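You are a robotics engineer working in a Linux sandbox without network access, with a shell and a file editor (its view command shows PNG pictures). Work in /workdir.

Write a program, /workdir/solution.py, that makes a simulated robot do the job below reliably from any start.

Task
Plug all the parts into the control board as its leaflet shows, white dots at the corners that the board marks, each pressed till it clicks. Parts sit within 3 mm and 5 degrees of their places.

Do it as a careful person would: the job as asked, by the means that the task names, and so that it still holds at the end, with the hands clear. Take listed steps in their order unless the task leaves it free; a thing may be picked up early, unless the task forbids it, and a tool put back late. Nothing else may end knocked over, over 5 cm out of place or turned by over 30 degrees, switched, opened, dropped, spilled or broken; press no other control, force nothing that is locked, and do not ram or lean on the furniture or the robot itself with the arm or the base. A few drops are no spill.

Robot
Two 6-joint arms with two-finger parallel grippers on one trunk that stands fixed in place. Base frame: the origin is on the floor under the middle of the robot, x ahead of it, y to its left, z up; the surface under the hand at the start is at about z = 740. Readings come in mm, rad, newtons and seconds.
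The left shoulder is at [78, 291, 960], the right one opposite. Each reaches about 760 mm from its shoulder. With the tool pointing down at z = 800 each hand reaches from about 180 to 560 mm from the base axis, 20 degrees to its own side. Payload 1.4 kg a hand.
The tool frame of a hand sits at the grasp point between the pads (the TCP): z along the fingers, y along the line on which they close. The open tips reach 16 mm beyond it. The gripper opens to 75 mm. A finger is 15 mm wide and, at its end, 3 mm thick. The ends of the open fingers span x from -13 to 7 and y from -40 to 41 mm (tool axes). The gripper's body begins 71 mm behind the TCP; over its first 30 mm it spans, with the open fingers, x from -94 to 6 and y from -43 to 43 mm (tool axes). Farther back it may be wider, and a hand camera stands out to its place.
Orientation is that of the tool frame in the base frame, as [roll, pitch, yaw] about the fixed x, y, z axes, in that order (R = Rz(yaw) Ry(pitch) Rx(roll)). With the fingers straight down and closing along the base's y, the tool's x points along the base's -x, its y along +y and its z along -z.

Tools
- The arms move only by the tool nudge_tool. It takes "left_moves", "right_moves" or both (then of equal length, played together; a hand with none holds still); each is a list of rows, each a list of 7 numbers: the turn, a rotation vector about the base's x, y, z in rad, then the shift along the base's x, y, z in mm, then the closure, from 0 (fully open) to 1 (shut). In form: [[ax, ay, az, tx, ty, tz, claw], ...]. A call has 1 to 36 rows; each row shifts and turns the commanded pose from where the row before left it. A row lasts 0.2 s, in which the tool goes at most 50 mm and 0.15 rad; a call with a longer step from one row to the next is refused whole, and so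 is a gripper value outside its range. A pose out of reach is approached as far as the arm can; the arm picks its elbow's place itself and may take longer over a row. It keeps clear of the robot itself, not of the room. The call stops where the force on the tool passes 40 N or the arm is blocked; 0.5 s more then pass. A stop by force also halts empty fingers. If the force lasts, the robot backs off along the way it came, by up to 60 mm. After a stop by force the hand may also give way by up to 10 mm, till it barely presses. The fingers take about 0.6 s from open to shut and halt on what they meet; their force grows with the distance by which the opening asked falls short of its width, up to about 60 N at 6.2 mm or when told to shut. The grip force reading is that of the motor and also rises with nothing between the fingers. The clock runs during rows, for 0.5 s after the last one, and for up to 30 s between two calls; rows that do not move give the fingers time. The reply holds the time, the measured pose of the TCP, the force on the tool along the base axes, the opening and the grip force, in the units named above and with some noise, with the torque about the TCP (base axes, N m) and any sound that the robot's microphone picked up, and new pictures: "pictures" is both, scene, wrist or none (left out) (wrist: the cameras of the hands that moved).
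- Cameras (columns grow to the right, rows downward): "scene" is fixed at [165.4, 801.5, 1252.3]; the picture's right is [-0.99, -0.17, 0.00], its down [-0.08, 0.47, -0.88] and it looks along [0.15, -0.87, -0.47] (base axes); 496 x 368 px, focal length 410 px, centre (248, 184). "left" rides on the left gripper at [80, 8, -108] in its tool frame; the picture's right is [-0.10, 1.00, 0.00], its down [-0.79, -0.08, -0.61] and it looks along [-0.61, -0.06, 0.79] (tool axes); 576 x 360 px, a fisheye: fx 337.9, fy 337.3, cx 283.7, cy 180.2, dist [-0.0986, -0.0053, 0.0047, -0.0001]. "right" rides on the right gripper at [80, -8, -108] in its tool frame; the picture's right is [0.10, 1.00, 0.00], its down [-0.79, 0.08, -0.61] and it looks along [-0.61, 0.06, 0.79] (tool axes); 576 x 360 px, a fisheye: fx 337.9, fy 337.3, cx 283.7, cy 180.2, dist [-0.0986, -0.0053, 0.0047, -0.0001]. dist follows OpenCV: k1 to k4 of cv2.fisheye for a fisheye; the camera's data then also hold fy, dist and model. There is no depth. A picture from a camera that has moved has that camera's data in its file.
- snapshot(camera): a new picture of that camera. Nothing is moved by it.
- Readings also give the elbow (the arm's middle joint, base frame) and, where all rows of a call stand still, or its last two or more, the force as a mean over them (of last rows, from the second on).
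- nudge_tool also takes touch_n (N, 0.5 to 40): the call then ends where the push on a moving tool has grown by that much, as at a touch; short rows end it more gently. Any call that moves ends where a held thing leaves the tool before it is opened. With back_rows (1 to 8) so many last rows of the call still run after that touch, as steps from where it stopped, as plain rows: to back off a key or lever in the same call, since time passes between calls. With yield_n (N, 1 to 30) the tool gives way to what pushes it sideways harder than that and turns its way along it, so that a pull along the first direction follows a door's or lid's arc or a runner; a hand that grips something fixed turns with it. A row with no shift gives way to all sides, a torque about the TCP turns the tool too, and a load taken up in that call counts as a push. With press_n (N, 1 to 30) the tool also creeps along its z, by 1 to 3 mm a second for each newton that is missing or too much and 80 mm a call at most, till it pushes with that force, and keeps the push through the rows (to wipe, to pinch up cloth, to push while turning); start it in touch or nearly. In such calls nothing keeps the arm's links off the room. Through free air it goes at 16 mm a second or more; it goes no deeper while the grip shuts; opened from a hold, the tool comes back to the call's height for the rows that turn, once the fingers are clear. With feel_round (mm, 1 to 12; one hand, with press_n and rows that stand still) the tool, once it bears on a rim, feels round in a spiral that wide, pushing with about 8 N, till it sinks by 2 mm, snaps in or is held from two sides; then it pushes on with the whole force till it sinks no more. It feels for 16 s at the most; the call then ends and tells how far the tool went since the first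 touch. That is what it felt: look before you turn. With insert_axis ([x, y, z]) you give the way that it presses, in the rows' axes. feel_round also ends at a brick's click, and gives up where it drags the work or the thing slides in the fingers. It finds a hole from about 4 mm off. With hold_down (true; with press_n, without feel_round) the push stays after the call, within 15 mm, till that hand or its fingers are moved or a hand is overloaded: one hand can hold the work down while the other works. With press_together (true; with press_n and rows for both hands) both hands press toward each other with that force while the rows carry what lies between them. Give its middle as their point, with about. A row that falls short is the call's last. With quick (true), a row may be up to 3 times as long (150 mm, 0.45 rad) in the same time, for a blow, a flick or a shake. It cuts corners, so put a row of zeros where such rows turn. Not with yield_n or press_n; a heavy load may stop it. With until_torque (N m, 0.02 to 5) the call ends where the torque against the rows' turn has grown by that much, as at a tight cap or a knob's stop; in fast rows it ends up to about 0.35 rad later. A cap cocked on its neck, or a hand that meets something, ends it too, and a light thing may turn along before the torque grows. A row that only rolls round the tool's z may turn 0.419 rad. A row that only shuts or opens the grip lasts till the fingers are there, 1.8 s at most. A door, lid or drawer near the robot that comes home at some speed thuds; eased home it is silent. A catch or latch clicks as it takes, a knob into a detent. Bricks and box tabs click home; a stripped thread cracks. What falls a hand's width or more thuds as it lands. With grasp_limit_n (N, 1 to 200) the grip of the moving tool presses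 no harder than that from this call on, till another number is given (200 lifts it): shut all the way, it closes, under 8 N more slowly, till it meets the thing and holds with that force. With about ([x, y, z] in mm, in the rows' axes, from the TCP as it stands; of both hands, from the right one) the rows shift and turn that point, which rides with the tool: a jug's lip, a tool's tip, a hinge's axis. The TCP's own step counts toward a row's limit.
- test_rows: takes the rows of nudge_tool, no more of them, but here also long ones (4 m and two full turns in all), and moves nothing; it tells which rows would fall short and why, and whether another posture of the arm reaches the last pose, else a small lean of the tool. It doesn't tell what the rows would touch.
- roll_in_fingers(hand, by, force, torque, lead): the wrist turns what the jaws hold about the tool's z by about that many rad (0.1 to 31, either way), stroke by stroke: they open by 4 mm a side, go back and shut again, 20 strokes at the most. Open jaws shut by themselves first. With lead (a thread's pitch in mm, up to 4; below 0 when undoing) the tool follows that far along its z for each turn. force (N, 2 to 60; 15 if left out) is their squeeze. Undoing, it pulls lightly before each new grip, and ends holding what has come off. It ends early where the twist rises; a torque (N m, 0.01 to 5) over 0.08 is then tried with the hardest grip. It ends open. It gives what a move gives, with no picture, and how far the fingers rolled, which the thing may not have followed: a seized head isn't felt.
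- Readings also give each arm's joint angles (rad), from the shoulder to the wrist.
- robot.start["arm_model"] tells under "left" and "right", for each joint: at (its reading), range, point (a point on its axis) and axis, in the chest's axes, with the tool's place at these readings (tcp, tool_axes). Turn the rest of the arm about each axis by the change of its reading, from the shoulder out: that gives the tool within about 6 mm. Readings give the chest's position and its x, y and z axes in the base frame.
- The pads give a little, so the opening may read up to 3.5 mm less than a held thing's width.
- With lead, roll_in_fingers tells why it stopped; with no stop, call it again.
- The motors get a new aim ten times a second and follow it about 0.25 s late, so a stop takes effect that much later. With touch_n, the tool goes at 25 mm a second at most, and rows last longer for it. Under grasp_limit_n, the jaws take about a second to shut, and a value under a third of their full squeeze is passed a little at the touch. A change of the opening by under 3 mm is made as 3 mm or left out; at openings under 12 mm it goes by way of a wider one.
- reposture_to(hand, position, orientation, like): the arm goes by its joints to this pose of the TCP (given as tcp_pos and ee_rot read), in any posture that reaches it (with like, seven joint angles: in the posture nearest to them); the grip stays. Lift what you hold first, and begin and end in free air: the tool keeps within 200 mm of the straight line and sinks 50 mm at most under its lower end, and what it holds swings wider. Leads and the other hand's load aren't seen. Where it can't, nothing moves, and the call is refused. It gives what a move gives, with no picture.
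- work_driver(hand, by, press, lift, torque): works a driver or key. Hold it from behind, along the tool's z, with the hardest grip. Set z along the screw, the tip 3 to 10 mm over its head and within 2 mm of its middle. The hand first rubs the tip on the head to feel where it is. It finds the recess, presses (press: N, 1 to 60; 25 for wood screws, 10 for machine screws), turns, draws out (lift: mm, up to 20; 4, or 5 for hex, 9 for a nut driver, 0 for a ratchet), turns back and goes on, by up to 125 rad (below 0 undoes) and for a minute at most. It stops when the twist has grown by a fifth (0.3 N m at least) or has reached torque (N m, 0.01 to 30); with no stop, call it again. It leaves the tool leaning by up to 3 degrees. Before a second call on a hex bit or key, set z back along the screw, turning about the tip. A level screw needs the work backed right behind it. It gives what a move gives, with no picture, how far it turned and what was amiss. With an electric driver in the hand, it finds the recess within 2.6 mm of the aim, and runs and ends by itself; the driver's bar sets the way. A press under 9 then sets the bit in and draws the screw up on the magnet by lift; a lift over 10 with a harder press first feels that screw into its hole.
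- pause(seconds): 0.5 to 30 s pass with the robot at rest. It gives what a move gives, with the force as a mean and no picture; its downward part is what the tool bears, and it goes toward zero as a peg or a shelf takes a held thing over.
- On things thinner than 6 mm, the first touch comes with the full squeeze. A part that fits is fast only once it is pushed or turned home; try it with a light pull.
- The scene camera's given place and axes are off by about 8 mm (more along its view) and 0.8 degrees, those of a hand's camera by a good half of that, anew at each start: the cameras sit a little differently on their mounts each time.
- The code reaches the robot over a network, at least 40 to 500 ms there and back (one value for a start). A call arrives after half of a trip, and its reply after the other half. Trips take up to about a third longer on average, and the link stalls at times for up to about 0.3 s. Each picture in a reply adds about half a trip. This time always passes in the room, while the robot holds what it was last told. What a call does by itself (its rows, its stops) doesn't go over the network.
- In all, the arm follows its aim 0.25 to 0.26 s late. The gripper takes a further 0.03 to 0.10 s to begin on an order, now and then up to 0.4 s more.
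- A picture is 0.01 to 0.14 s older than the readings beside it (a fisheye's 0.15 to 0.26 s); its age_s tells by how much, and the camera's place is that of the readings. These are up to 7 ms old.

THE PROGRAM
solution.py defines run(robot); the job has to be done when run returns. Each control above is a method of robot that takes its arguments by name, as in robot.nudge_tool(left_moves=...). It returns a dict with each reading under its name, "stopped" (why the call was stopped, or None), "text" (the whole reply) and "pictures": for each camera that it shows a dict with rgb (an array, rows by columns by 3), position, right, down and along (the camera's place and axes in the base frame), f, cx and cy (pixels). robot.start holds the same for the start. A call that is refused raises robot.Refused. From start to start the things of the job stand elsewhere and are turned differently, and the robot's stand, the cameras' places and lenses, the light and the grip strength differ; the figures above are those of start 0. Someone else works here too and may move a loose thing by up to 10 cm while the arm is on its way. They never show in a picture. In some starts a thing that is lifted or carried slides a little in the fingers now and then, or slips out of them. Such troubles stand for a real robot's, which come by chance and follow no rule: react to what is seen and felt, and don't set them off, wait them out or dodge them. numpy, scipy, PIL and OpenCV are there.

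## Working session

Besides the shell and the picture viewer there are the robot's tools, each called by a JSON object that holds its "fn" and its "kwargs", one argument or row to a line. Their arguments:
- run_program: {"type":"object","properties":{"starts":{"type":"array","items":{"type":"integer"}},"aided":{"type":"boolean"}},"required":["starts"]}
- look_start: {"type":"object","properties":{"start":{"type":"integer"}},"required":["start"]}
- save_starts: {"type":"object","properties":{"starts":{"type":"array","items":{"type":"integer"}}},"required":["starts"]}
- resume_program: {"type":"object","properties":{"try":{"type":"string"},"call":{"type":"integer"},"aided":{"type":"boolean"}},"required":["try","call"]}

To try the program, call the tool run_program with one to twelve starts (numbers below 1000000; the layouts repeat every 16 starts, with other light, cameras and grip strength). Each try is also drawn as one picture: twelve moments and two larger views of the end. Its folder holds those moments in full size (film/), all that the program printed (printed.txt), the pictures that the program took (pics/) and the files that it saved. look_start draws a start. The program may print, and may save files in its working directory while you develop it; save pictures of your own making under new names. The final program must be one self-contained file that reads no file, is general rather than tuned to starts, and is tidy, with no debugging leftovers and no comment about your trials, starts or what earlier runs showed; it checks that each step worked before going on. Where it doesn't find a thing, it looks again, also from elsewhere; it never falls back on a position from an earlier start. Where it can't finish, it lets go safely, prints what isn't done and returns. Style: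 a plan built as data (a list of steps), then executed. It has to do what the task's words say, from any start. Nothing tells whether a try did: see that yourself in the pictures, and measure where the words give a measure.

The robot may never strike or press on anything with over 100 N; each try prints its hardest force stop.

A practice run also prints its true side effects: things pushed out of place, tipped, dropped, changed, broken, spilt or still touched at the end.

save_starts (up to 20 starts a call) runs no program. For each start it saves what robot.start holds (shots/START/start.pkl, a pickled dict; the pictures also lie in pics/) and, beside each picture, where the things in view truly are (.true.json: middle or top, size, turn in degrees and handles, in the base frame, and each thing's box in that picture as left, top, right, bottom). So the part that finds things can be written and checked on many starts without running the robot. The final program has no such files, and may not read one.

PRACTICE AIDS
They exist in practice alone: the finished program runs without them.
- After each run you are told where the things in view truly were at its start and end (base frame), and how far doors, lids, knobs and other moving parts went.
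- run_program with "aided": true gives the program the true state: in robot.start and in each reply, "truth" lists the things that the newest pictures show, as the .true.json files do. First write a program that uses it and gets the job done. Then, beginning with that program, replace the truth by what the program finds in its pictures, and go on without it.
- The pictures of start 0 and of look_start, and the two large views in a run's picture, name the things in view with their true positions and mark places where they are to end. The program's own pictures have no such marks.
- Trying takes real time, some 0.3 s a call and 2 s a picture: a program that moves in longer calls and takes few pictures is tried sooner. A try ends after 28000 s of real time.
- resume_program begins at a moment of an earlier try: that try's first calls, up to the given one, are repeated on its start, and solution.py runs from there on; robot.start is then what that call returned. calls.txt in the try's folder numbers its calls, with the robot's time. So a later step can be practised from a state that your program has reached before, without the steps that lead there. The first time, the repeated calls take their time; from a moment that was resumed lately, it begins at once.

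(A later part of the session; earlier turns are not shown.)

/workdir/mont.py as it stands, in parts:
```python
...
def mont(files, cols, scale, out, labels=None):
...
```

```bash
cd /workdir; ls -R runs/003_start0 | head -80; cut -c1-400 runs/003_start0/printed.txt; head -5 runs/003_start0/calls.txt | cut -c1-300
```

```text
runs/003_start0:
calls.txt
film
film.png
log.pkl
pics
printed.txt
solution.py

runs/003_start0/film:
00_0s.png
01_5s.png
02_11s.png
03_17s.png
04_23s.png
05_28s.png
06_33s.png
07_39s.png
08_45s.png
09_51s.png
10_56s.png
11_56s.png

runs/003_start0/pics:
000_left.json
000_left.png
000_right.json
000_right.png
000_scene.json
000_scene.png
002_left.json
002_left.png
005_left.json
005_left.png
007_left.json
007_left.png
009_left.json
009_left.png
011_left.json
011_left.png
014_left.json
014_left.png
016_left.json
016_left.png
018_left.json
018_left.png
022_left.json
022_left.png
024_left.json
024_left.png
026_left.json
026_left.png
029_left.json
029_left.png
031_left.json
031_left.png
033_left.json
033_left.png
/workdir/runs/003_start0 ['.link', 'solution.py', 'printed.txt', 'pics'] True 2
['Refused', 'start']
left go [600. 200. 940.] err [-7.4 -2.8  1.2] [-0.6   1.02 -0.15] None F [-4.1, 1.1, -0.4] t 3.2
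snap 1.245328426361084 ['stopped', 'text', 'taken', 'truth', 'pictures']
left go [600. 100. 940.] err [8.3 0.3 9.7] [-0.41 -2.18 -0.78] None F [-3.9, 1.8, -1.0] t 5.2
snap 0.9240996837615967 ['stopped', 'text', 'taken', 'truth', 'pictures']
left go [600.   0. 940.] err [ 3.3 66.2 -5.6] [ 0.26 -0.53 -0.94] None F [0.3, 0.2, 0.1] t 6.4
snap 0.7503378391265869 ['stopped', 'text', 'taken', 'truth', 'pictures']
left go [600. -80. 940.] err [  5.  143.7  -0.2] [-0.17 -1.5  -0.33] None F [-1.6, -0.2, 0.1] t 7.4
snap 0.7668695449829102 ['stopped', 'text', 'taken', 'truth', 'pictures']
left go [560. -80. 840.] err [18.5 90.8 59.2] [ 0.6   0.79 -0.71] None F [-1.2, 0.6, 0.1] t 8.8
snap 0.8240938186645508 ['stopped', 'text', 'taken', 'truth', 'pictures']
left go [560.   0. 840.] err [4.6 1.8 3.4] [-0.85 -1.22  0.5 ] None F [-3.5, 3.0, -0.3] t 10.6
snap 1.1250314712524414 ['stopped', 'text', 'taken', 'truth', 'pictures']
left go [560. 100. 840.] err [-14.8   6.1 -29.8] [2.68 3.59 1.31] None F [-0.1, 0.4, -1.0] t 12.6
snap 0.8857483863830566 ['stopped', 'text', 'taken', 'truth', 'pictures']
left go [560. 200. 840.] err [12.  -5.7 12. ] [-1.26 -1.8   0.25] None F [4.6, -2.0, -0.6] t 14.6
snap 0.812309741973877 ['stopped', 'text', 'taken', 'truth', 'pictures']
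time_s: 14.6
left_tcp_pos: [572.0, 194.3, 852.0]
left_ee_rot: [-3.114, 0.642, -3.121]
left_wrist_force: [4.6, -2.0, -0.6]
left_mean force: [3.57, -0.77, -0.08]
left_ft_torque: [0.02, 0.0, 0.04]
left_finger_gap: 75.0
left_grip_force: 0.0
left_joint angles: [0.225, 0.663, 0.0, 1.543, 0.302, 1.689, 0.197]
left_elbow: [237.9, 259.0, 1168.1]
right_tcp_pos: [280.2, -429.8, 961.8]
right_ee_rot: [3.141, -0.019, 3.131]
right_wrist_force: [-0.1, -0.9, -0.3]
right_mean force: [0.05, -0.1, -0.12]
right_ft_torque: [0.01, 0.01, 0.03]
right_finger_gap: 75.0
right_grip_force: 0.3
right_joint angles: [-0.454, 0.105, 0.0, 1.791, 1.264, 1.58, -0.443]
right_elbow: [103.2, -320.9, 1223.0]
left joints allow a turn about the tool's z of: [2.269, -1.92]
chest position: [0.1, 0.1, 960.0]
chest axes: [[1.0, 0.0, 0.0], [0.0, 1.0, 0.0], [0.0, 0.0, 1.0]]
left go [400 200 950] err [ 0.5  3.2 -0.4] [ 0.21 -0.12 -0.61] None F [0.1, 1.3, -1.7] t 17.2
left go [420 110 830] err [ 3.1 -0.2 14.3] [-0.87 -1.94  0.13] None F [-4.7, 1.5, -1.3] t 19.4
snap 0.9371545314788818 ['stopped', 'text', 'taken', 'truth', 'pictures']
left go [420  30 830] err [ 3.9 30.2 11.2] [-1.38 -2.68 -0.04] None F [0.0, 1.0, 1.8] t 20.8
snap 0.8025739192962646 ['stopped', 'text', 'taken', 'truth', 'pictures']
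left go [420 -50 830] err [  0.7 107.5   7.1] [-0.81 -1.88  0.41] None F [-3.1, 2.7, 0.2] t 21.8
snap 0.818964958190918 ['stopped', 'text', 'taken', 'truth', 'pictures']
left go [470 -50 830] err [-50.6 106.2   5.9] [-0.7  -1.71  0.38] None F [-2.8, 1.6, 0.8] t 23.1
snap 0.9603607654571533 ['stopped', 'text', 'taken', 'truth', 'pictures']
left go [470  30 830] err [-50.2  25.4   5.4] [-0.7  -1.71  0.38] None F [-4.7, 2.9, 0.6] t 24.1
snap 0.8645684719085693 ['stopped', 'text', 'taken', 'truth', 'pictures']
left go [470 110 830] err [-47.3 -50.9   3.9] [-0.7  -1.59  0.5 ] None F [-4.6, 2.3, -0.9] t 25.1
snap 0.8826396465301514 ['stopped', 'text', 'taken', 'truth', 'pictures']
[422.8, 59.3, 833.9] [-4.5, 0.9, 0.0]
[422.9, 59.3, 833.9] [-4.2, 1.4, -0.3]
[423.0, 59.4, 833.9] [-4.7, 2.4, 0.0]
[423.1, 59.4, 833.8] [-4.7, 2.2, 0.0]
[423.3, 60.0, 833.2] [-0.5, 0.1, 0.2]
[424.2, 60.1, 833.3] [-1.4, 0.1, 0.1]
[424.5, 60.4, 833.2] [-1.5, 0.8, -1.1]
[425.4, 61.3, 833.1] [-3.0, 1.9, -0.4]
[425.4, 61.4, 833.1] [-3.1, 1.3, 0.2]
[425.5, 61.5, 833.1] [-3.2, 1.4, 0.0]
[426.0, 61.1, 833.2] [-5.3, 2.7, 0.2]
[426.5, 61.9, 832.8] [-4.9, 2.7, 0.8]
[427.0, 62.4, 832.8] [-4.3, 2.3, -1.0]
[426.6, 62.8, 832.8] [-3.4, 1.8, 1.0]
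[427.7, 64.3, 832.9] [-3.8, 1.0, 0.4]
[427.7, 64.5, 832.8] [-2.8, 1.7, 0.0]
[427.8, 65.5, 832.5] [-2.8, 0.4, 0.1]
[428.3, 66.3, 832.3] [-2.4, 0.1, -0.1]
[429.0, 67.3, 832.5] [-1.8, 0.1, -0.2]
[429.2, 67.7, 832.3] [-0.3, -1.1, 0.8]
[429.2, 68.0, 832.4] [-2.4, -0.6, 1.0]
[429.4, 67.8, 832.5] [-3.1, 0.6, 0.7]
[429.3, 67.7, 832.4] [-2.1, 1.0, 0.5]
[429.3, 67.6, 832.4] [-2.1, 1.5, 1.1]
[429.5, 67.2, 832.3] [-3.6, 1.0, 0.1]
[428.8, 66.5, 832.1] [-1.9, 0.7, 0.4]
[428.9, 66.3, 832.1] [-2.3, 1.3, -0.1]
[429.0, 65.8, 832.1] [-2.8, 1.4, -0.2]
[428.6, 65.9, 832.0] [-1.9, 2.4, 0.0]
[428.8, 65.9, 832.1] [-2.6, 1.3, -0.1]
[428.5, 65.8, 832.1] [-2.2, 1.3, -0.3]
[428.3, 65.7, 832.1] [-2.0, 0.2, -0.2]
[428.3, 65.7, 832.1] [-1.5, 0.8, 0.2]
[428.4, 65.6, 832.2] [-2.3, 1.4, 0.1]
[428.4, 65.8, 832.2] [-0.9, 0.4, 0.1]
[428.5, 65.6, 832.3] [-1.4, 1.1, -0.9]
{'stopped': None, 'text': 'left hand would fall short: row 1 (row 1: joint 4 at its end (1 is at the shoulder); short by 398.0 mm and 0.0 rad; no clear posture reaches the last pose from here)', 'left hand would fall short': 'row 1 (row 1: joint 4 at its end (1 is at the shoulder); short by 398.0 mm and 0.0 rad; no clear posture reaches the last pose from here)', 'truth': [{'name': 'processor modu
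1 3.2 s nudge_tool
2 3.3 s snapshot
3 5.2 s nudge_tool
4 5.3 s snapshot
5 6.4 s nudge_tool
```

```bash
cd /workdir; python3 -c "
import pickle
for a,b in pickle.load(open('runs/003_start0/log.pkl','rb')):
    print({k:v for k,v in a.items() if k not in('truth','text','pictures') and not k.startswith('right') and not k.startswith('chest')})
print(a['text']); print(b['text'])
" | cut -c1-900
python3 -c "
import cv2,mont
fs=['runs/003_start0/pics/%03d_left.png'%i for i in (2,5,7,9,11,14,16,18)]
mont.mont([cv2.imread(f)[::-1,::-1] for f in fs],2,1.7,'v/a.png')"
```

```text
{'stopped': None, 'time_s': 3.2, 'left_tcp_pos': [592.6, 197.2, 941.2], 'left_ee_rot': [-3.129, 0.593, -3.137], 'left_wrist_force': [-4.1, 1.1, -0.4], 'left_mean force': [-3.56, 0.44, -0.87], 'left_ft_torque': [-0.04, 0.03, -0.03], 'left_finger_gap': 75.0, 'left_grip_force': 0.0, 'left_joint angles': [0.209, 0.717, 0.0, 1.07, 0.77, 1.679, 0.18], 'left_elbow': [249.1, 259.8, 1158.9], "left joints allow a turn about the tool's z of": [2.269, -1.92]}
{'stopped': None, 'time_s': 5.2, 'left_tcp_pos': [608.3, 100.3, 949.7], 'left_ee_rot': [-3.133, 0.649, 3.133], 'left_wrist_force': [-3.9, 1.8, -1.0], 'left_mean force': [-3.58, 1.37, -1.01], 'left_ft_torque': [-0.01, -0.03, -0.05], 'left_finger_gap': 75.0, 'left_grip_force': 0.1, 'left_joint angles': [0.389, 0.934, 0.0, 0.67, 0.922, 1.789, 0.307], 'left_elbow': [274.9, 212.0, 1117.0], "left joints allow a turn about the tool's z of": [2.443, -1.745]}
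{'stopped': None, 'time_s': 6.4, 'left_tcp_pos': [603.3, 66.2, 934.4], 'left_ee_rot': [3.136, 0.62, 3.122], 'left_wrist_force': [0.3, 0.2, 0.1], 'left_ft_torque': [-0.04, -0.01, -0.03], 'left_finger_gap': 75.0, 'left_grip_force': 0.0, 'left_joint angles': [0.45, 1.115, 0.0, 0.368, 1.086, 1.822, 0.36], 'left_elbow': [290.9, 187.9, 1075.9], 'left hand out of reach, approached as far as the arm can': "row 2 (row 2: the arm can't take that pose from this posture; short by 17.0 mm and 0.0 rad)", "left joints allow a turn about the tool's z of": [0.0, -1.571]}
{'stopped': None, 'time_s': 7.4, 'left_tcp_pos': [605.0, 63.7, 939.8], 'left_ee_rot': [-3.138, 0.637, 3.138], 'left_wrist_force': [-1.6, -0.2, 0.1], 'left_ft_torque': [-0.05, -0.02, -0.05], 'left_finger_gap': 75.0, 'left_grip_force': 0.0, 'left_joint angles': [0.454, 1.138, 0.0, 0.305, 1.11, 1.829, 0.37], 'left_elbow': [293.0, 185.9, 1071.1], 'left hand out of reach, approached as far as the arm can': "row 1 (row 1: the arm can't take that pose from this posture; short by 25.0 mm and 0.0 rad)", "left joints allow a turn about the tool's z of": [0.0, -1.571]}
{'stopped': None, 'time_s': 8.8, 'left_tcp_pos': [578.5, 10.8, 899.2], 'left_ee_rot': [3.129, 0.597, 3.122], 'left_wrist_force': [-1.2, 0.6, 0.1], 'left_ft_torque': [0.0, 0.06, -0.03], 'left_finger_gap': 75.0, 'left_grip_force': 0.0, 'left_joint angles': [0.56, 1.201, 0.0, 0.328, 1.093, 1.876, 0.464], 'left_elbow': [285.2, 158.0, 1054.9], 'left hand out of reach, approached as far as the arm can': "row 3 (row 3: the arm can't take that pose from this posture; short by 9.0 mm and 0.0 rad)", "left joints allow a turn about the tool's z of": [0.0, -1.571]}
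{'stopped': None, 'time_s': 10.6, 'left_tcp_pos': [564.6, 1.8, 843.4], 'left_ee_rot': [-3.123, 0.632, -3.122], 'left_wrist_force': [-3.5, 3.0, -0.3], 'left_mean force': [0.54, -0.13, -0.34], 'left_ft_torque': [-0.03, -0.05, -0.04], 'left_finger_gap': 75.0, 'left_grip_force': 0.0, 'left_joint angles': [0.592, 1.011, 0.0, 0.935, 0.648, 1.899, 0.51], 'left_elbow': [262.1, 163.9, 1100.2], "left joints allow a turn about the tool's z of": [2.618, -1.571]}
{'stopped': None, 'time_s': 12.6, 'left_tcp_pos': [545.2, 106.1, 810.2], 'left_ee_rot': [3.086, 0.548, 3.134], 'left_wrist_force': [-0.1, 0.4, -1.0], 'left_mean force': [1.96, -1.44, -0.58], 'left_ft_torque': [0.02, 0.0, 0.01], 'left_finger_gap': 75.0, 'left_grip_force': 0.1, 'left_joint angles': [0.435, 0.827, 0.0, 1.386, 0.443, 1.841, 0.375], 'left_elbow': [254.1, 210.0, 1139.0], "left joints allow a turn about the tool's z of": [2.443, -1.571]}
{'stopped': None, 'time_s': 14.6, 'left_tcp_pos': [572.0, 194.3, 852.0], 'left_ee_rot': [-3.114, 0.642, -3.121], 'left_wrist_force': [4.6, -2.0, -0.6], 'left_mean force': [3.57, -0.77, -0.08], 'left_ft_torque': [0.02, 0.0, 0.04], 'left_finger_gap': 75.0, 'left_grip_force': 0.0, 'left_joint angles': [0.225, 0.663, 0.0, 1.543, 0.302, 1.689, 0.197], 'left_elbow': [237.9, 259.0, 1168.1], "left joints allow a turn about the tool's z of": [2.269, -1.92]}
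{'stopped': None, 'time_s': 19.4, 'left_tcp_pos': [423.1, 109.8, 844.3], 'left_ee_rot': [-3.126, -0.228, 3.14], 'left_wrist_force': [-4.7, 1.5, -1.3], 'left_mean force': [-3.65, 1.7, -0.45], 'left_ft_torque': [0.0, -0.04, -0.03], 'left_finger_gap': 75.0, 'left_grip_force': 0.0, 'left_joint angles': [0.4, 1.028, 0.0, 0.892, 1.426, 1.468, 0.389], 'left_elbow': [287.0, 204.0, 1096.2], "left joints allow a turn about the tool's z of": [2.443, -1.571]}
{'stopped': None, 'time_s': 20.8, 'left_tcp_pos': [423.9, 60.2, 841.2], 'left_ee_rot': [-3.117, -0.215, 3.135], 'left_wrist_force': [0.0, 1.0, 1.8], 'left_ft_torque': [0.04, -0.02, 0.0], 'left_finger_gap': 75.0, 'left_grip_force': 0.2, 'left_joint angles': [0.49, 1.162, 0.0, 0.639, 1.52, 1.45, 0.475], 'left_elbow': [291.1, 176.1, 1065.1], 'left hand out of reach, approached as far as the arm can': 'row 2 (row 2: joint 4 at its end (1 is at the shoulder); short by 10.0 mm and 0.017 rad)', "left joints allow a turn about the tool's z of": [0.175, -1.571]}
{'stopped': None, 'time_s': 21.8, 'left_tcp_pos': [420.7, 57.5, 837.1], 'left_ee_rot': [-3.127, -0.229, -3.138], 'left_wrist_force': [-3.1, 2.7, 0.2], 'left_ft_torque': [0.03, -0.01, -0.06], 'left_finger_gap': 75.0, 'left_grip_force': 0.0, 'left_joint angles': [0.497, 1.182, 0.0, 0.625, 1.531, 1.449, 0.49], 'left_elbow': [291.9, 173.9, 1060.1], 'left hand out of reach, approached as far as the arm can': 'row 1 (row 1: joint 4 at its end (1 is at the shoulder); short by 20.0 mm and 0.017 rad)', "left joints allow a turn about the tool's z of": [0.0, -1.571]}
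{'stopped': None, 'time_s': 23.1, 'left_tcp_pos': [419.4, 56.2, 835.9], 'left_ee_rot': [-3.129, -0.232, -3.138], 'left_wrist_force': [-2.8, 1.6, 0.8], 'left_ft_torque': [0.05, -0.03, -0.05], 'left_finger_gap': 75.0, 'left_grip_force': 0.0, 'left_joint angles': [0.501, 1.187, 0.0, 0.62, 1.534, 1.449, 0.496], 'left_elbow': [291.8, 172.8, 1058.8], 'left hand out of reach, approached as far as the arm can': 'row 1 (row 1: joint 4 at its end (1 is at the shoulder); short by 28.0 mm and 0.017 rad)', "left joints allow a turn about the tool's z of": [0.0, -1.571]}
{'stopped': None, 'time_s': 24.1, 'left_tcp_pos': [419.8, 55.4, 835.4], 'left_ee_rot': [-3.129, -0.232, -3.138], 'left_wrist_force': [-4.7, 2.9, 0.6], 'left_ft_torque': [0.01, -0.01, 0.01], 'left_finger_gap': 75.0, 'left_grip_force': 0.1, 'left_joint angles': [0.503, 1.196, 0.0, 0.604, 1.541, 1.449, 0.494], 'left_elbow': [293.0, 172.0, 1057.0], 'left hand out of reach, approached as far as the arm can': 'row 1 (row 1: joint 4 at its end (1 is at the shoulder); short by 27.0 mm and 0.017 rad)', "left joints allow a turn about the tool's z of": [0.0, -1.571]}
{'stopped': None, 'time_s': 25.1, 'left_tcp_pos': [422.7, 59.1, 833.9], 'left_ee_rot': [-3.129, -0.234, -3.136], 'left_wrist_force': [-4.6, 2.3, -0.9], 'left_ft_torque': [0.01, -0.02, 0.01], 'left_finger_gap': 75.0, 'left_grip_force': 0.0, 'left_joint angles': [0.492, 1.206, 0.0, 0.59, 1.546, 1.449, 0.487], 'left_elbow': [295.2, 174.0, 1054.1], 'left hand out of reach, approached as far as the arm can': 'row 1 (row 1: joint 4 at its end (1 is at the shoulder); short by 13.0 mm and 0.017 rad)', "left joints allow a turn about the tool's z of": [0.0, -1.571]}
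time_s: 25.1
left_tcp_pos: [422.7, 59.1, 833.9]
left_ee_rot: [-3.129, -0.234, -3.136]
left_wrist_force: [-4.6, 2.3, -0.9]
left_ft_torque: [0.01, -0.02, 0.01]
left_finger_gap: 75.0
left_grip_force: 0.0
left_joint angles: [0.492, 1.206, 0.0, 0.59, 1.546, 1.449, 0.487]
left_elbow: [295.2, 174.0, 1054.1]
left hand out of reach, approached as far as the arm can: row 1 (row 1: joint 4 at its end (1 is at the shoulder); short by 13.0 mm and 0.017 rad)
right_tcp_pos: [280.2, -429.8, 961.9]
right_ee_rot: [3.141, -0.019, 3.131]
right_wrist_force: [-0.4, -0.6, -0.5]
right_ft_torque: [0.0, 0.04, 0.02]
right_finger_gap: 75.0
right_grip_force: 0.1
right_joint angles: [-0.454, 0.105, 0.0, 1.791, 1.264, 1.58, -0.443]
right_elbow: [103.2, -320.9, 1223.0]
left joints allow a turn about the tool's z of: [0.0, -1.571]
chest position: [0.1, 0.1, 960.0]
chest axes: [[1.0, 0.0, 0.0], [0.0, 1.0, 0.0], [0.0, 0.0, 1.0]]
taken
```

View /workdir/v/a.png

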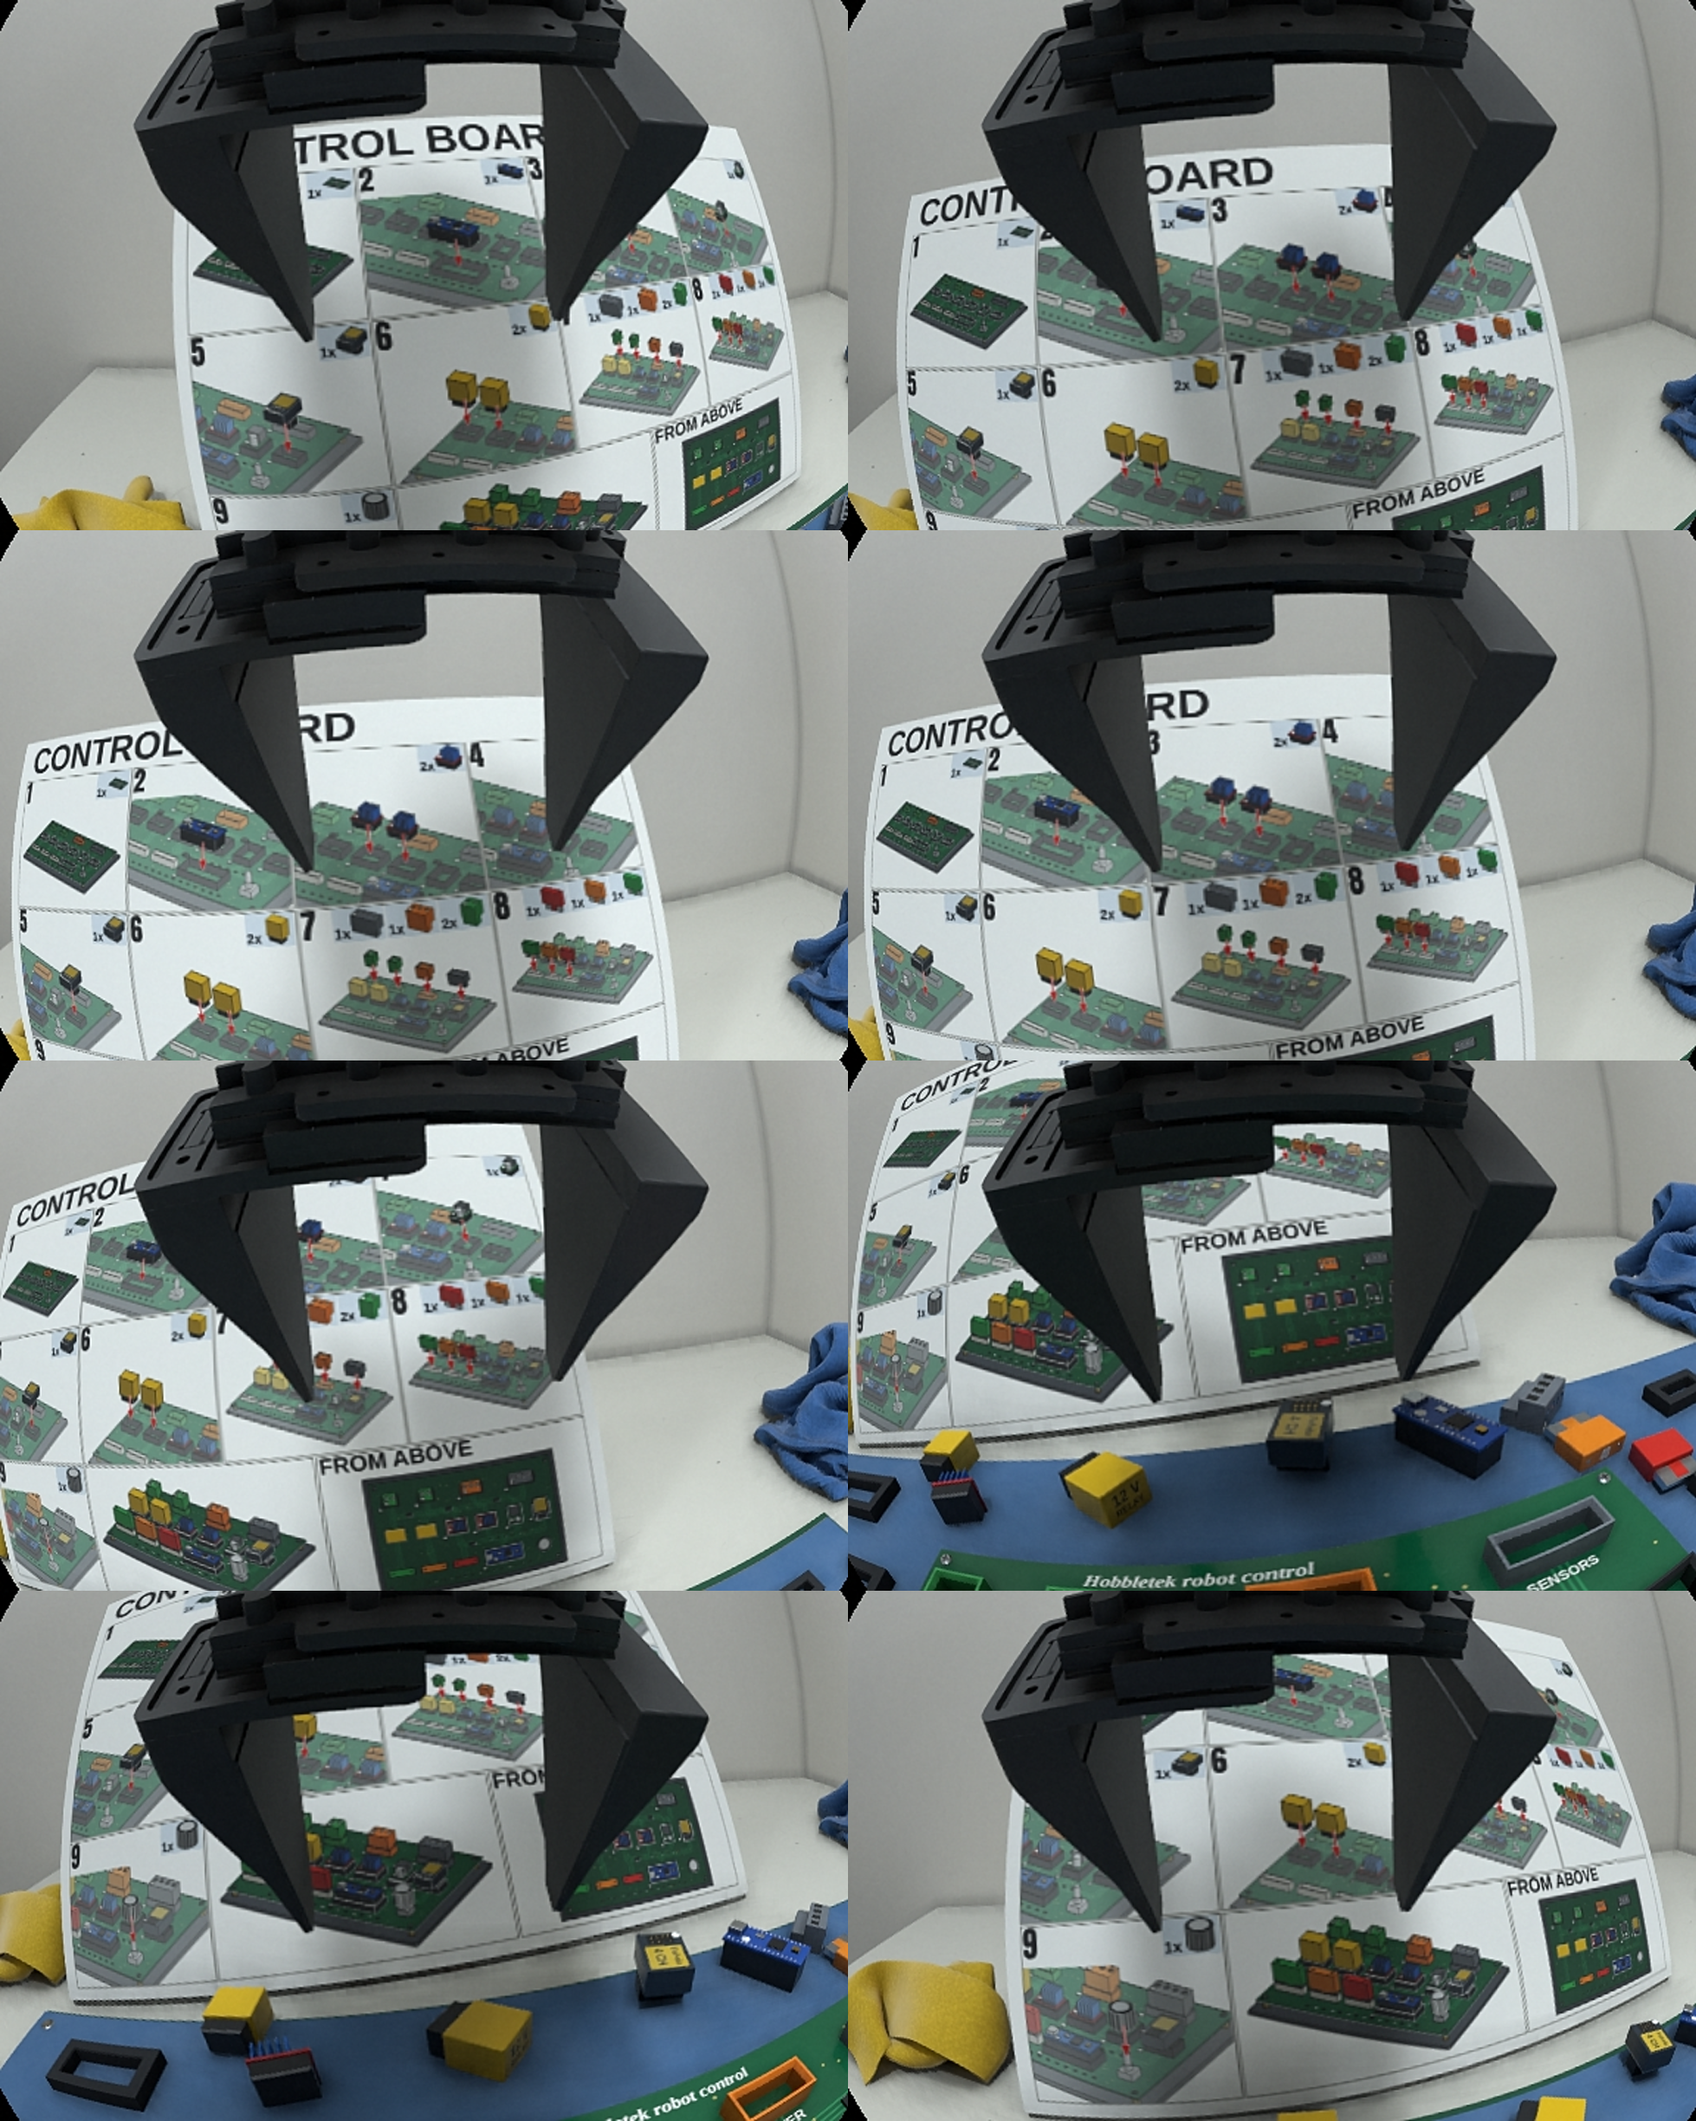

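```bash
cd /workdir; python3 -c "
import cv2,mont
fs=['runs/003_start0/pics/%03d_left.png'%i for i in (22,24)]
mont.mont([cv2.imread(f)[::-1,::-1] for f in fs],1,2.6,'v/a.png')"
python3 - <<'E'
import pickle,json,numpy as np
for s in range(16):
    d=pickle.load(open(f'/workdir/shots/{s}/start.pkl','rb'))
    T={}
    for c in ['scene','left','right']:
        for t in json.load(open(f'/workdir/shots/{s}/pics/000_{c}.true.json'))['things']: T[t['name']]=t['centre']
    print(s,d['chest position'],d['arm_model']['left']['point'][0],d['arm_model']['right']['point'][0],d['pictures']['scene']['position'],d['pictures']['scene']['f'],d['pictures']['left']['f'],d['pictures']['left']['cx'],d['pictures']['right']['f'],{k:v for k,v in T.items() if k in('control board','flux jar','dusting brush','folded club t-shirt')})
E
```

```text
0 [0.1, 0.1, 960.0] [60.0, 300.0, -40.9] [60.0, -300.0, -40.9] [ 165.4  801.5 1252.3] 409.7 337.9 283.7 337.9 {'folded club t-shirt': [380.0, -418.0, 771.0]}
1 [-0.0, 0.1, 959.9] [60.0, 300.0, -40.9] [60.0, -300.0, -40.9] [ 274.7  924.  1089.4] 505.5 337.9 283.7 337.9 {'control board': [465.0, 80.0, 768.0]}
2 [0.2, 0.1, 960.1] [60.0, 300.0, -40.9] [60.0, -300.0, -40.9] [ -73.5  716.3 1228.1] 439.4 337.9 283.7 337.9 {'control board': [415.0, -20.0, 768.0]}
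3 [-0.0, 0.0, 960.1] [60.0, 300.0, -40.9] [60.0, -300.0, -40.9] [-197.3 -613.7 1214.1] 451.3 337.9 283.7 337.9 {'dusting brush': [390.0, 365.0, 783.0]}
4 [-0.0, 0.0, 960.0] [60.0, 300.0, -40.9] [60.0, -300.0, -40.9] [  36.7 1236.4 1135.9] 505.5 337.9 283.7 337.9 {'flux jar': [345.0, 465.0, 765.0]}
5 [0.1, -0.1, 960.2] [60.0, 300.0, -40.9] [60.0, -300.0, -40.9] [ 101.4  247.1 1805.7] 505.5 337.9 283.7 337.9 {'dusting brush': [290.0, 415.0, 783.0]}
6 [0.0, 0.2, 959.9] [60.0, 300.0, -40.9] [60.0, -300.0, -40.9] [ 104.2  747.8 1144.4] 486.6 337.9 283.7 337.9 {'control board': [515.0, -20.0, 768.0]}
7 [0.1, 0.1, 960.1] [60.0, 300.0, -40.9] [60.0, -300.0, -40.9] [ -42.9  735.9 1161.2] 505.5 337.9 283.7 337.9 {'folded club t-shirt': [480.0, -418.0, 771.0]}
8 [0.1, 0.0, 960.3] [60.0, 300.0, -40.9] [60.0, -300.0, -40.9] [ 251.2  885.2 1058.1] 505.5 337.9 283.7 337.9 {'flux jar': [345.0, 465.0, 765.0]}
9 [0.0, 0.1, 959.9] [60.0, 300.0, -40.9] [60.0, -300.0, -40.9] [ 148.6  766.2 1122.2] 505.5 337.9 283.7 337.9 {'control board': [465.0, -70.0, 768.0]}
10 [0.1, 0.1, 960.1] [60.0, 300.0, -40.9] [60.0, -300.0, -40.9] [ 186.4  912.1 1080.7] 505.5 337.9 283.7 337.9 {'dusting brush': [440.0, 415.0, 783.0]}
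11 [0.0, -0.0, 960.1] [60.0, 300.0, -40.9] [60.0, -300.0, -40.9] [ 152.8  771.9 1096.3] 459.5 337.9 283.7 337.9 {'folded club t-shirt': [480.0, -418.0, 771.0]}
12 [-0.1, -0.2, 960.0] [60.0, 300.0, -40.9] [60.0, -300.0, -40.9] [ 314.   812.4 1061.3] 471.7 337.9 283.7 337.9 {'folded club t-shirt': [380.0, -418.0, 771.0]}
13 [-0.1, 0.2, 960.2] [60.0, 300.0, -40.9] [60.0, -300.0, -40.9] [ 131.   899.3 1121.5] 505.5 337.9 283.7 337.9 {'dusting brush': [290.0, 365.0, 783.0]}
14 [0.1, 0.1, 960.1] [60.0, 300.0, -40.9] [60.0, -300.0, -40.9] [ 347.4  741.1 1109.8] 460.0 337.9 283.7 337.9 {'flux jar': [345.0, 265.0, 765.0]}
15 [-0.1, 0.2, 960.0] [60.0, 300.0, -40.9] [60.0, -300.0, -40.9] [-233.9 1023.5 1403.9] 505.5 337.9 283.7 337.9 {'control board': [415.0, 80.0, 768.0]}
```

View /workdir/v/a.png

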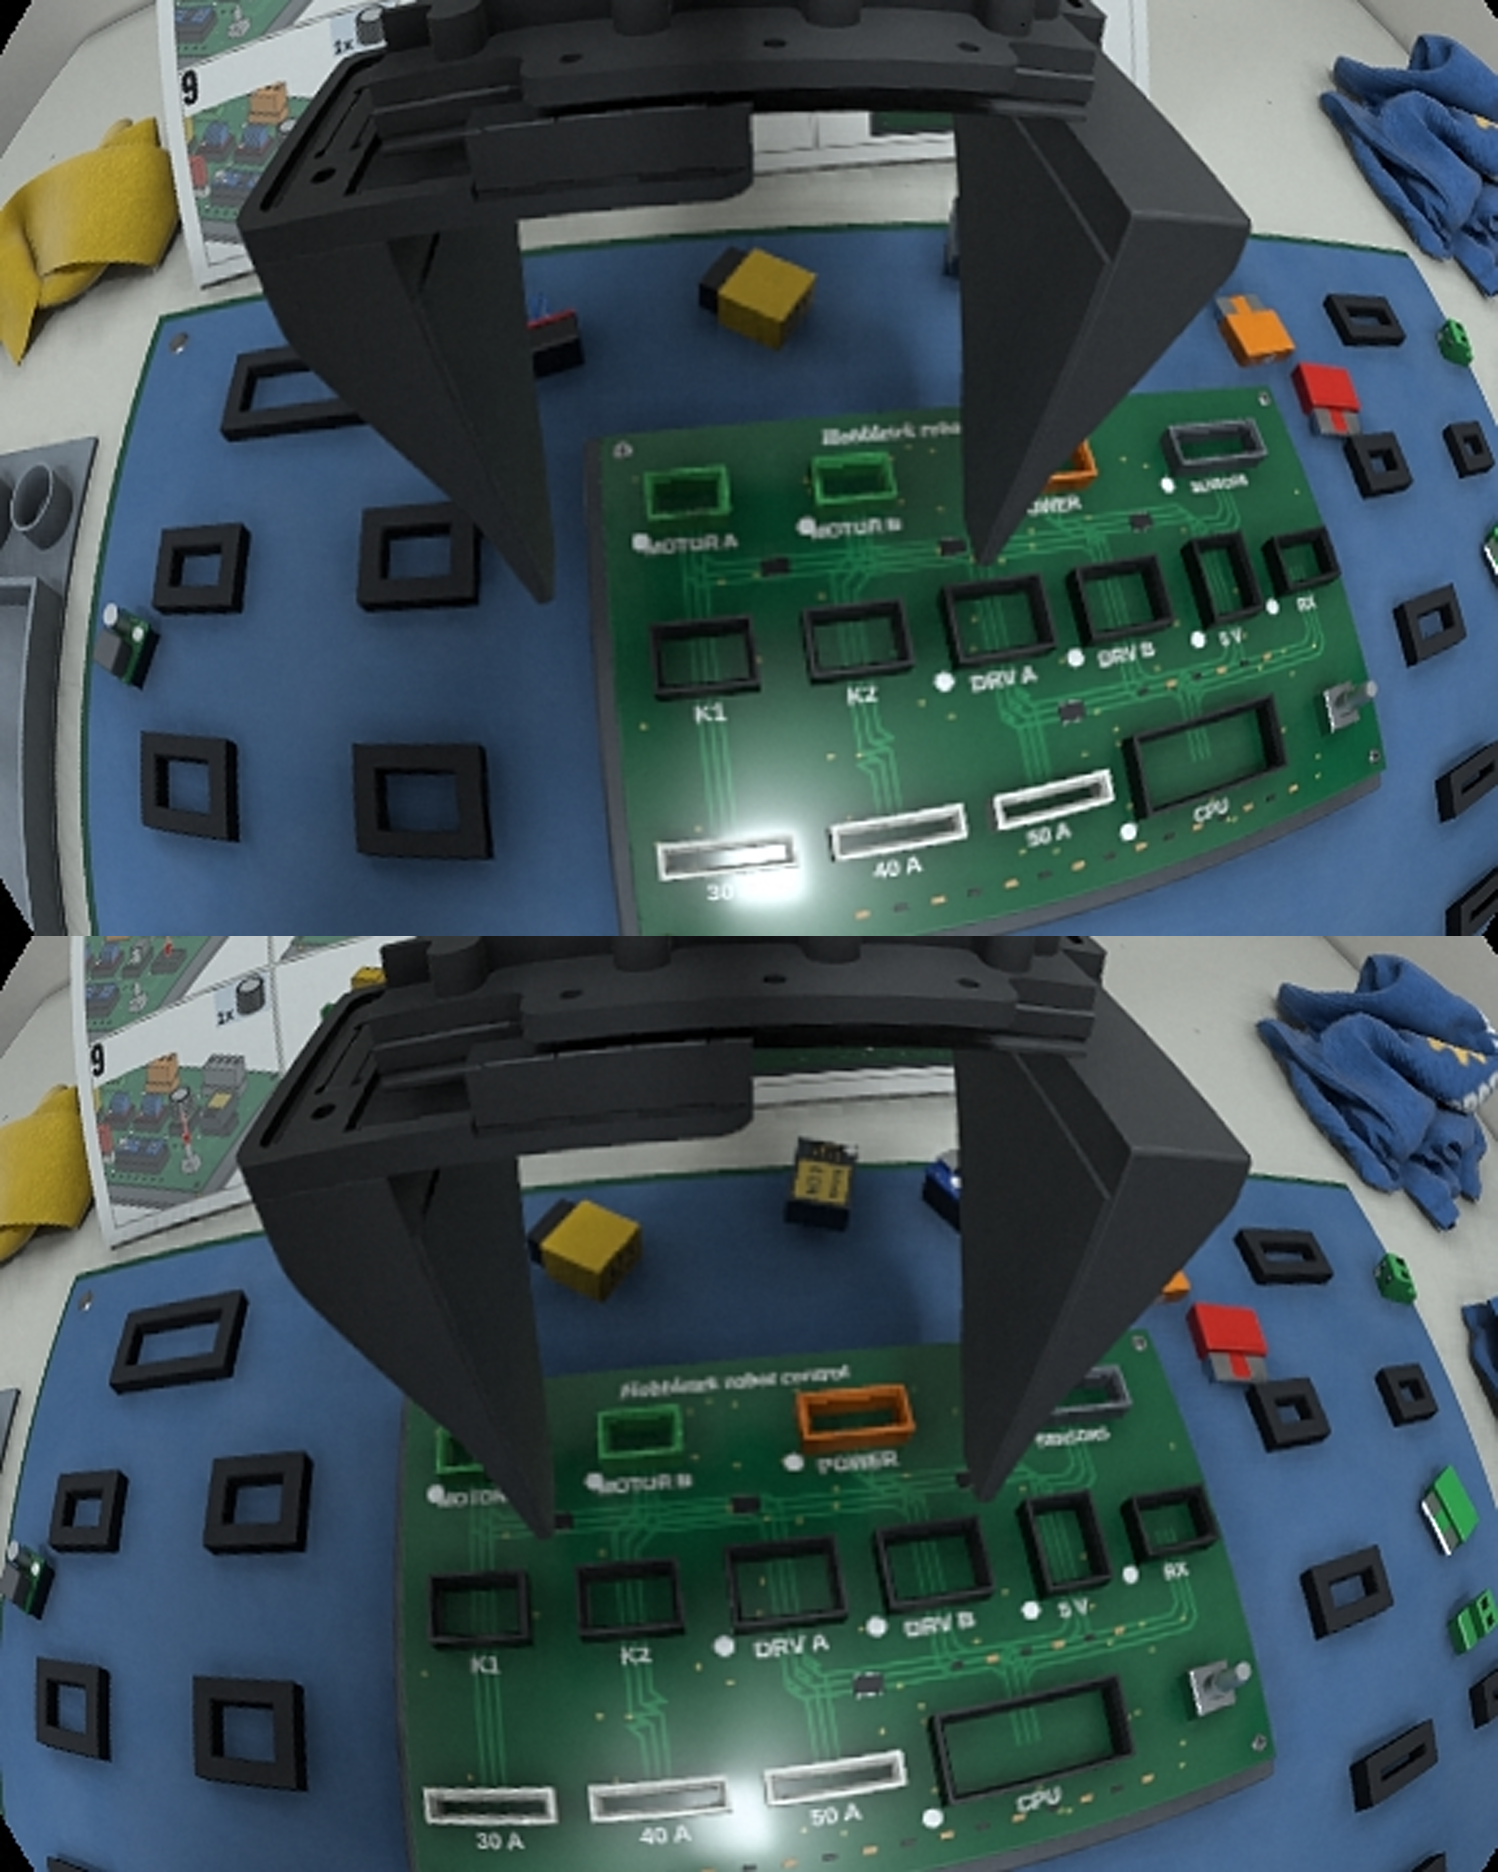

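```bash
cd /workdir; cat > kin0.py <<'E'
import numpy as np,pickle
from scipy.spatial.transform import Rotation as Rot
def rv(v): return Rot.from_rotvec(v).as_matrix()
np.set_printoptions(precision=3,suppress=True,linewidth=160)
for s in (0,3,5):
  d=pickle.load(open(f'shots/{s}/start.pkl','rb'))
  for side in('left','right'):
    m=d['arm_model'][side]
    P=np.array(m['point']);A=np.array(m['axis']);t=np.array(m['tcp']);R=np.array(m['tool_axes']).T
    ref=np.array([0,0,0,0,0,np.pi/2,0])
    for j in range(7):
        if j==2: continue
        a=A[j]/np.linalg.norm(A[j]); Q=rv(a*(ref[j]-m['at'][j])); p=P[j].copy()
        P[j+1:]=(P[j+1:]-p)@Q.T+p; A[j+1:]=A[j+1:]@Q.T; t=Q@(t-p)+p; R=Q@R
    print(side,np.round(P,1).tolist(),np.round(A,3).tolist(),t,R.tolist() and np.round(R,3).tolist())
E
python3 kin0.py
```

```text
left [[60.0, 300.0, -40.9], [80.0, 300.0, 0.0], [80.0, 300.0, 0.0], [80.0, 300.0, 264.0], [20.0, 299.9, 509.0], [-19.6, 300.1, 582.9], [20.0, 300.0, 618.3]] [[0.0, 0.0, -1.0], [0.0, 1.0, 0.0], [0.0, 0.0, 0.0], [0.0, 1.0, -0.0], [0.0, 1.0, -0.0], [-1.0, 0.0, 0.0], [-0.0, -0.0, -1.0]] [ 63.975 300.003 749.232] [[1.0, 0.0, 0.0], [-0.0, 1.0, 0.0], [-0.0, -0.0, 1.0]]
right [[60.0, -300.0, -40.9], [80.0, -299.9, 0.0], [80.0, -299.9, 0.0], [80.0, -300.0, 264.0], [20.0, -300.0, 509.1], [-19.5, -300.0, 583.1], [20.0, -300.0, 618.4]] [[0.0, 0.0, 1.0], [0.0, 1.0, 0.0], [0.0, 0.0, 0.0], [0.0, 1.0, -0.0], [0.0, 1.0, 0.0], [1.0, -0.0, 0.0], [0.0, -0.0, 1.0]] [  64.042 -299.998  749.38 ] [[1.0, 0.0, 0.0], [-0.0, 1.0, -0.0], [-0.0, 0.0, 1.0]]
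left [[60.0, 300.0, -40.9], [80.0, 300.0, 0.0], [80.0, 300.0, 0.0], [79.9, 300.0, 264.0], [19.9, 300.0, 509.0], [-19.6, 299.9, 583.1], [19.9, 300.0, 618.3]] [[0.0, 0.0, -1.0], [-0.0, 1.0, 0.0], [0.0, 0.0, 0.0], [-0.0, 1.0, -0.0], [-0.0, 1.0, 0.0], [-1.0, -0.0, 0.0], [-0.0, -0.0, -1.0]] [ 63.927 299.971 749.344] [[1.0, -0.0, 0.0], [0.0, 1.0, 0.0], [-0.0, -0.0, 1.0]]
right [[60.0, -300.0, -40.9], [80.0, -300.0, 0.0], [80.0, -300.0, 0.0], [80.0, -300.0, 264.0], [20.1, -300.0, 509.0], [-19.4, -300.0, 583.0], [20.1, -300.0, 618.3]] [[0.0, 0.0, 1.0], [-0.0, 1.0, 0.0], [0.0, 0.0, 0.0], [-0.0, 1.0, 0.0], [-0.0, 1.0, 0.0], [1.0, 0.0, -0.0], [0.0, -0.0, 1.0]] [  64.086 -300.033  749.278] [[1.0, -0.0, 0.0], [0.0, 1.0, -0.0], [-0.0, 0.0, 1.0]]
left [[60.0, 300.0, -40.9], [80.0, 300.0, 0.0], [80.0, 300.0, 0.0], [80.0, 299.9, 264.0], [19.9, 300.0, 509.0], [-19.6, 300.0, 583.0], [19.9, 300.0, 618.3]] [[0.0, 0.0, -1.0], [-0.0, 1.0, 0.0], [0.0, 0.0, 0.0], [-0.0, 1.0, 0.0], [-0.0, 1.0, 0.0], [-1.0, -0.0, -0.0], [0.0, -0.0, -1.0]] [ 63.947 300.02  749.319] [[1.0, -0.0, -0.0], [0.0, 1.0, 0.0], [0.0, -0.0, 1.0]]
right [[60.0, -300.0, -40.9], [80.0, -300.0, 0.0], [80.0, -300.0, 0.0], [80.0, -299.9, 264.1], [20.1, -300.0, 509.0], [-19.4, -300.0, 583.0], [20.1, -300.0, 618.3]] [[0.0, 0.0, 1.0], [-0.0, 1.0, 0.0], [0.0, 0.0, 0.0], [-0.0, 1.0, -0.0], [-0.0, 1.0, -0.0], [1.0, 0.0, -0.0], [-0.0, -0.0, 1.0]] [  64.025 -299.966  749.268] [[1.0, 0.0, -0.0], [-0.0, 1.0, -0.0], [-0.0, 0.0, 1.0]]
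```

```bash
cd /workdir; cat > kin.py <<'E'
import numpy as np
from scipy.spatial.transform import Rotation as Rot
DOWN=np.diag([-1.,1,-1])
def rv(v): return Rot.from_rotvec(v).as_matrix()
def Rz(a): return rv([0,0,np.radians(a)])
def Ry(a): return rv([0,np.radians(a),0])
def Rx(a): return rv([np.radians(a),0,0])
LO=np.array([-2.583,-1.536,0.035,-1.536,-1.536,-2.059]);HI=np.array([3.019,2.059,3.054,1.536,1.536,2.059])
def ik(side,p,R):
    """q: yaw(ccw), shoulder, elbow, wrist pitch, wrist yaw, roll"""
    W=np.array(p)-R@[44,0,166.3]-[60,300*side,960]
    a=np.arctan2(W[1],W[0]); Q=rv([0,0,-a])@R; z=Q[:,2]
    b=np.arcsin(np.clip(z[1],-1,1)); th=np.arctan2(z[0],z[2])%(2*np.pi)
    r=np.hypot(W[0],W[1])-20-74*np.sin(th); h=W[2]-74*np.cos(th)
    L1,L2=264,np.hypot(60,245); c=(r*r+h*h-L1*L1-L2*L2)/(2*L1*L2)
    if abs(c)>1: return None
    e=np.arccos(c); s=np.arctan2(r,h)-np.arctan2(L2*np.sin(e),L1+L2*np.cos(e))
    e+=np.arctan2(60,245)
    M=(rv([0,th,0])@rv([-b,0,0])).T@Q
    return np.array([a,s,e,th-s-e,b,np.arctan2(M[1,0],M[0,0])])
def margin(side,p,R):
    q=ik(side,p,R)
    if q is None: return -1
    return min((q-LO).min(),(HI-q).min(),q[2]-0.24-0.15)
if __name__=='__main__':
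    print(ik(1,[592.6,197.2,941.2],Rot.from_euler('xyz',[-3.129,0.593,-3.137]).as_matrix()))
    for Rr in (250,300,350,400,450,500,550,600,650,700):
        print('R',Rr,'yaw -180..180 step 10 ; rows pitch')
        for ph in (50,40,30,20,10,0,-10,-20,-30,-40):
            print('%4d'%ph,''.join('#' if margin(1,[60+Rr,300,760],Rz(y)@Ry(-ph)@DOWN)>0.05 else ('|' if y%90==0 else '.') for y in range(-180,181,10)))
E
python3 kin.py | awk '{printf "%-48s%s", $0, (NR==1)?"\n":""} NR>1{print ""}' | sed 's/ *$//' | (read l; echo $l; pr -3 -t -w 135 -l 44)
```

```text
[-0.20895019 0.71831337 1.06638574 0.77225342 0.10631827 -0.17767269]
R 250 yaw -180..180 step 10 ; rows pitch       20 |......#######################......|	   -20 |.....##.|........|........|.##.....|
  50 |........|######..|..######|........|     10 |......#######################......|	   -30 |.....##.|........|........|.##.....|
  40 |........###################........|   	0 |.....#########################.....|	   -40 |.....##.|........|........|.##.....|
  30 |.......#####################.......|    -10 |.....#########################.....|	  R 600 yaw -180..180 step 10 ; rows pitch
  20 |......#######################......|    -20 |.....#########################.....|	    50 |........|..#############..|........|
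  10 |......#######################......|    -30 |.....########....|....########.....|	    40 |........|...###########...|........|
   0 |.....#########################.....|    -40 |.....######......|......######.....|	    30 |........|.....#######.....|........|
 -10 |.....#########################.....|   R 450 yaw -180..180 step 10 ; rows pitch	    20 |........|........|........|........|
 -20 |....###########################....|     50 |........###################........|	    10 |........|........|........|........|
 -30 |....###########################....|     40 |.......#####################.......|	     0 |........|........|........|........|
 -40 |...#############################...|     30 |.......#####################.......|	   -10 |........|........|........|........|
R 300 yaw -180..180 step 10 ; rows pitch       20 |......#######################......|	   -20 |........|........|........|........|
  50 |........|#################|........|     10 |......#######################......|	   -30 |........|........|........|........|
  40 |........###################........|   	0 |.....#########################.....|	   -40 |.....#..|........|........|..#.....|
  30 |.......#####################.......|    -10 |.....###########.|.###########.....|	  R 650 yaw -180..180 step 10 ; rows pitch
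  20 |......#######################......|    -20 |.....#######.....|.....#######.....|	    50 |........|....#########....|........|
  10 |......#######################......|    -30 |.....######......|......######.....|	    40 |........|.......###.......|........|
   0 |.....#########################.....|    -40 |.....#####.......|.......#####.....|	    30 |........|........|........|........|
 -10 |.....#########################.....|   R 500 yaw -180..180 step 10 ; rows pitch	    20 |........|........|........|........|
 -20 |....###########################....|     50 |........###################........|	    10 |........|........|........|........|
 -30 |....###########################....|     40 |........###################........|	     0 |........|........|........|........|
 -40 |....############.|.############....|     30 |.......#####################.......|	   -10 |........|........|........|........|
R 350 yaw -180..180 step 10 ; rows pitch       20 |......#######################......|	   -20 |........|........|........|........|
  50 |........###################........|     10 |......#######################......|	   -30 |........|........|........|........|
  40 |........###################........|   	0 |......#######....|....#######......|	   -40 |........|........|........|........|
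  30 |.......#####################.......|    -10 |.....#####.......|.......#####.....|	  R 700 yaw -180..180 step 10 ; rows pitch
  20 |......#######################......|    -20 |.....####........|........####.....|	    50 |........|........|........|........|
  10 |......#######################......|    -30 |.....####........|........####.....|	    40 |........|........|........|........|
   0 |.....#########################.....|    -40 |.....###|........|........|###.....|	    30 |........|........|........|........|
 -10 |.....#########################.....|   R 550 yaw -180..180 step 10 ; rows pitch	    20 |........|........|........|........|
 -20 |.....#########################.....|     50 |........|.###############.|........|	    10 |........|........|........|........|
 -30 |....#############|#############....|     40 |........|.###############.|........|	     0 |........|........|........|........|
 -40 |....#########....|....#########....|     30 |........|.###############.|........|	   -10 |........|........|........|........|
R 400 yaw -180..180 step 10 ; rows pitch       20 |........|..#############..|........|	   -20 |........|........|........|........|
  50 |........###################........|     10 |........|........|........|........|	   -30 |........|........|........|........|
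  40 |........###################........|   	0 |........|........|........|........|	   -40 |........|........|........|........|
  30 |.......#####################.......|    -10 |.....##.|........|........|.##.....|
```

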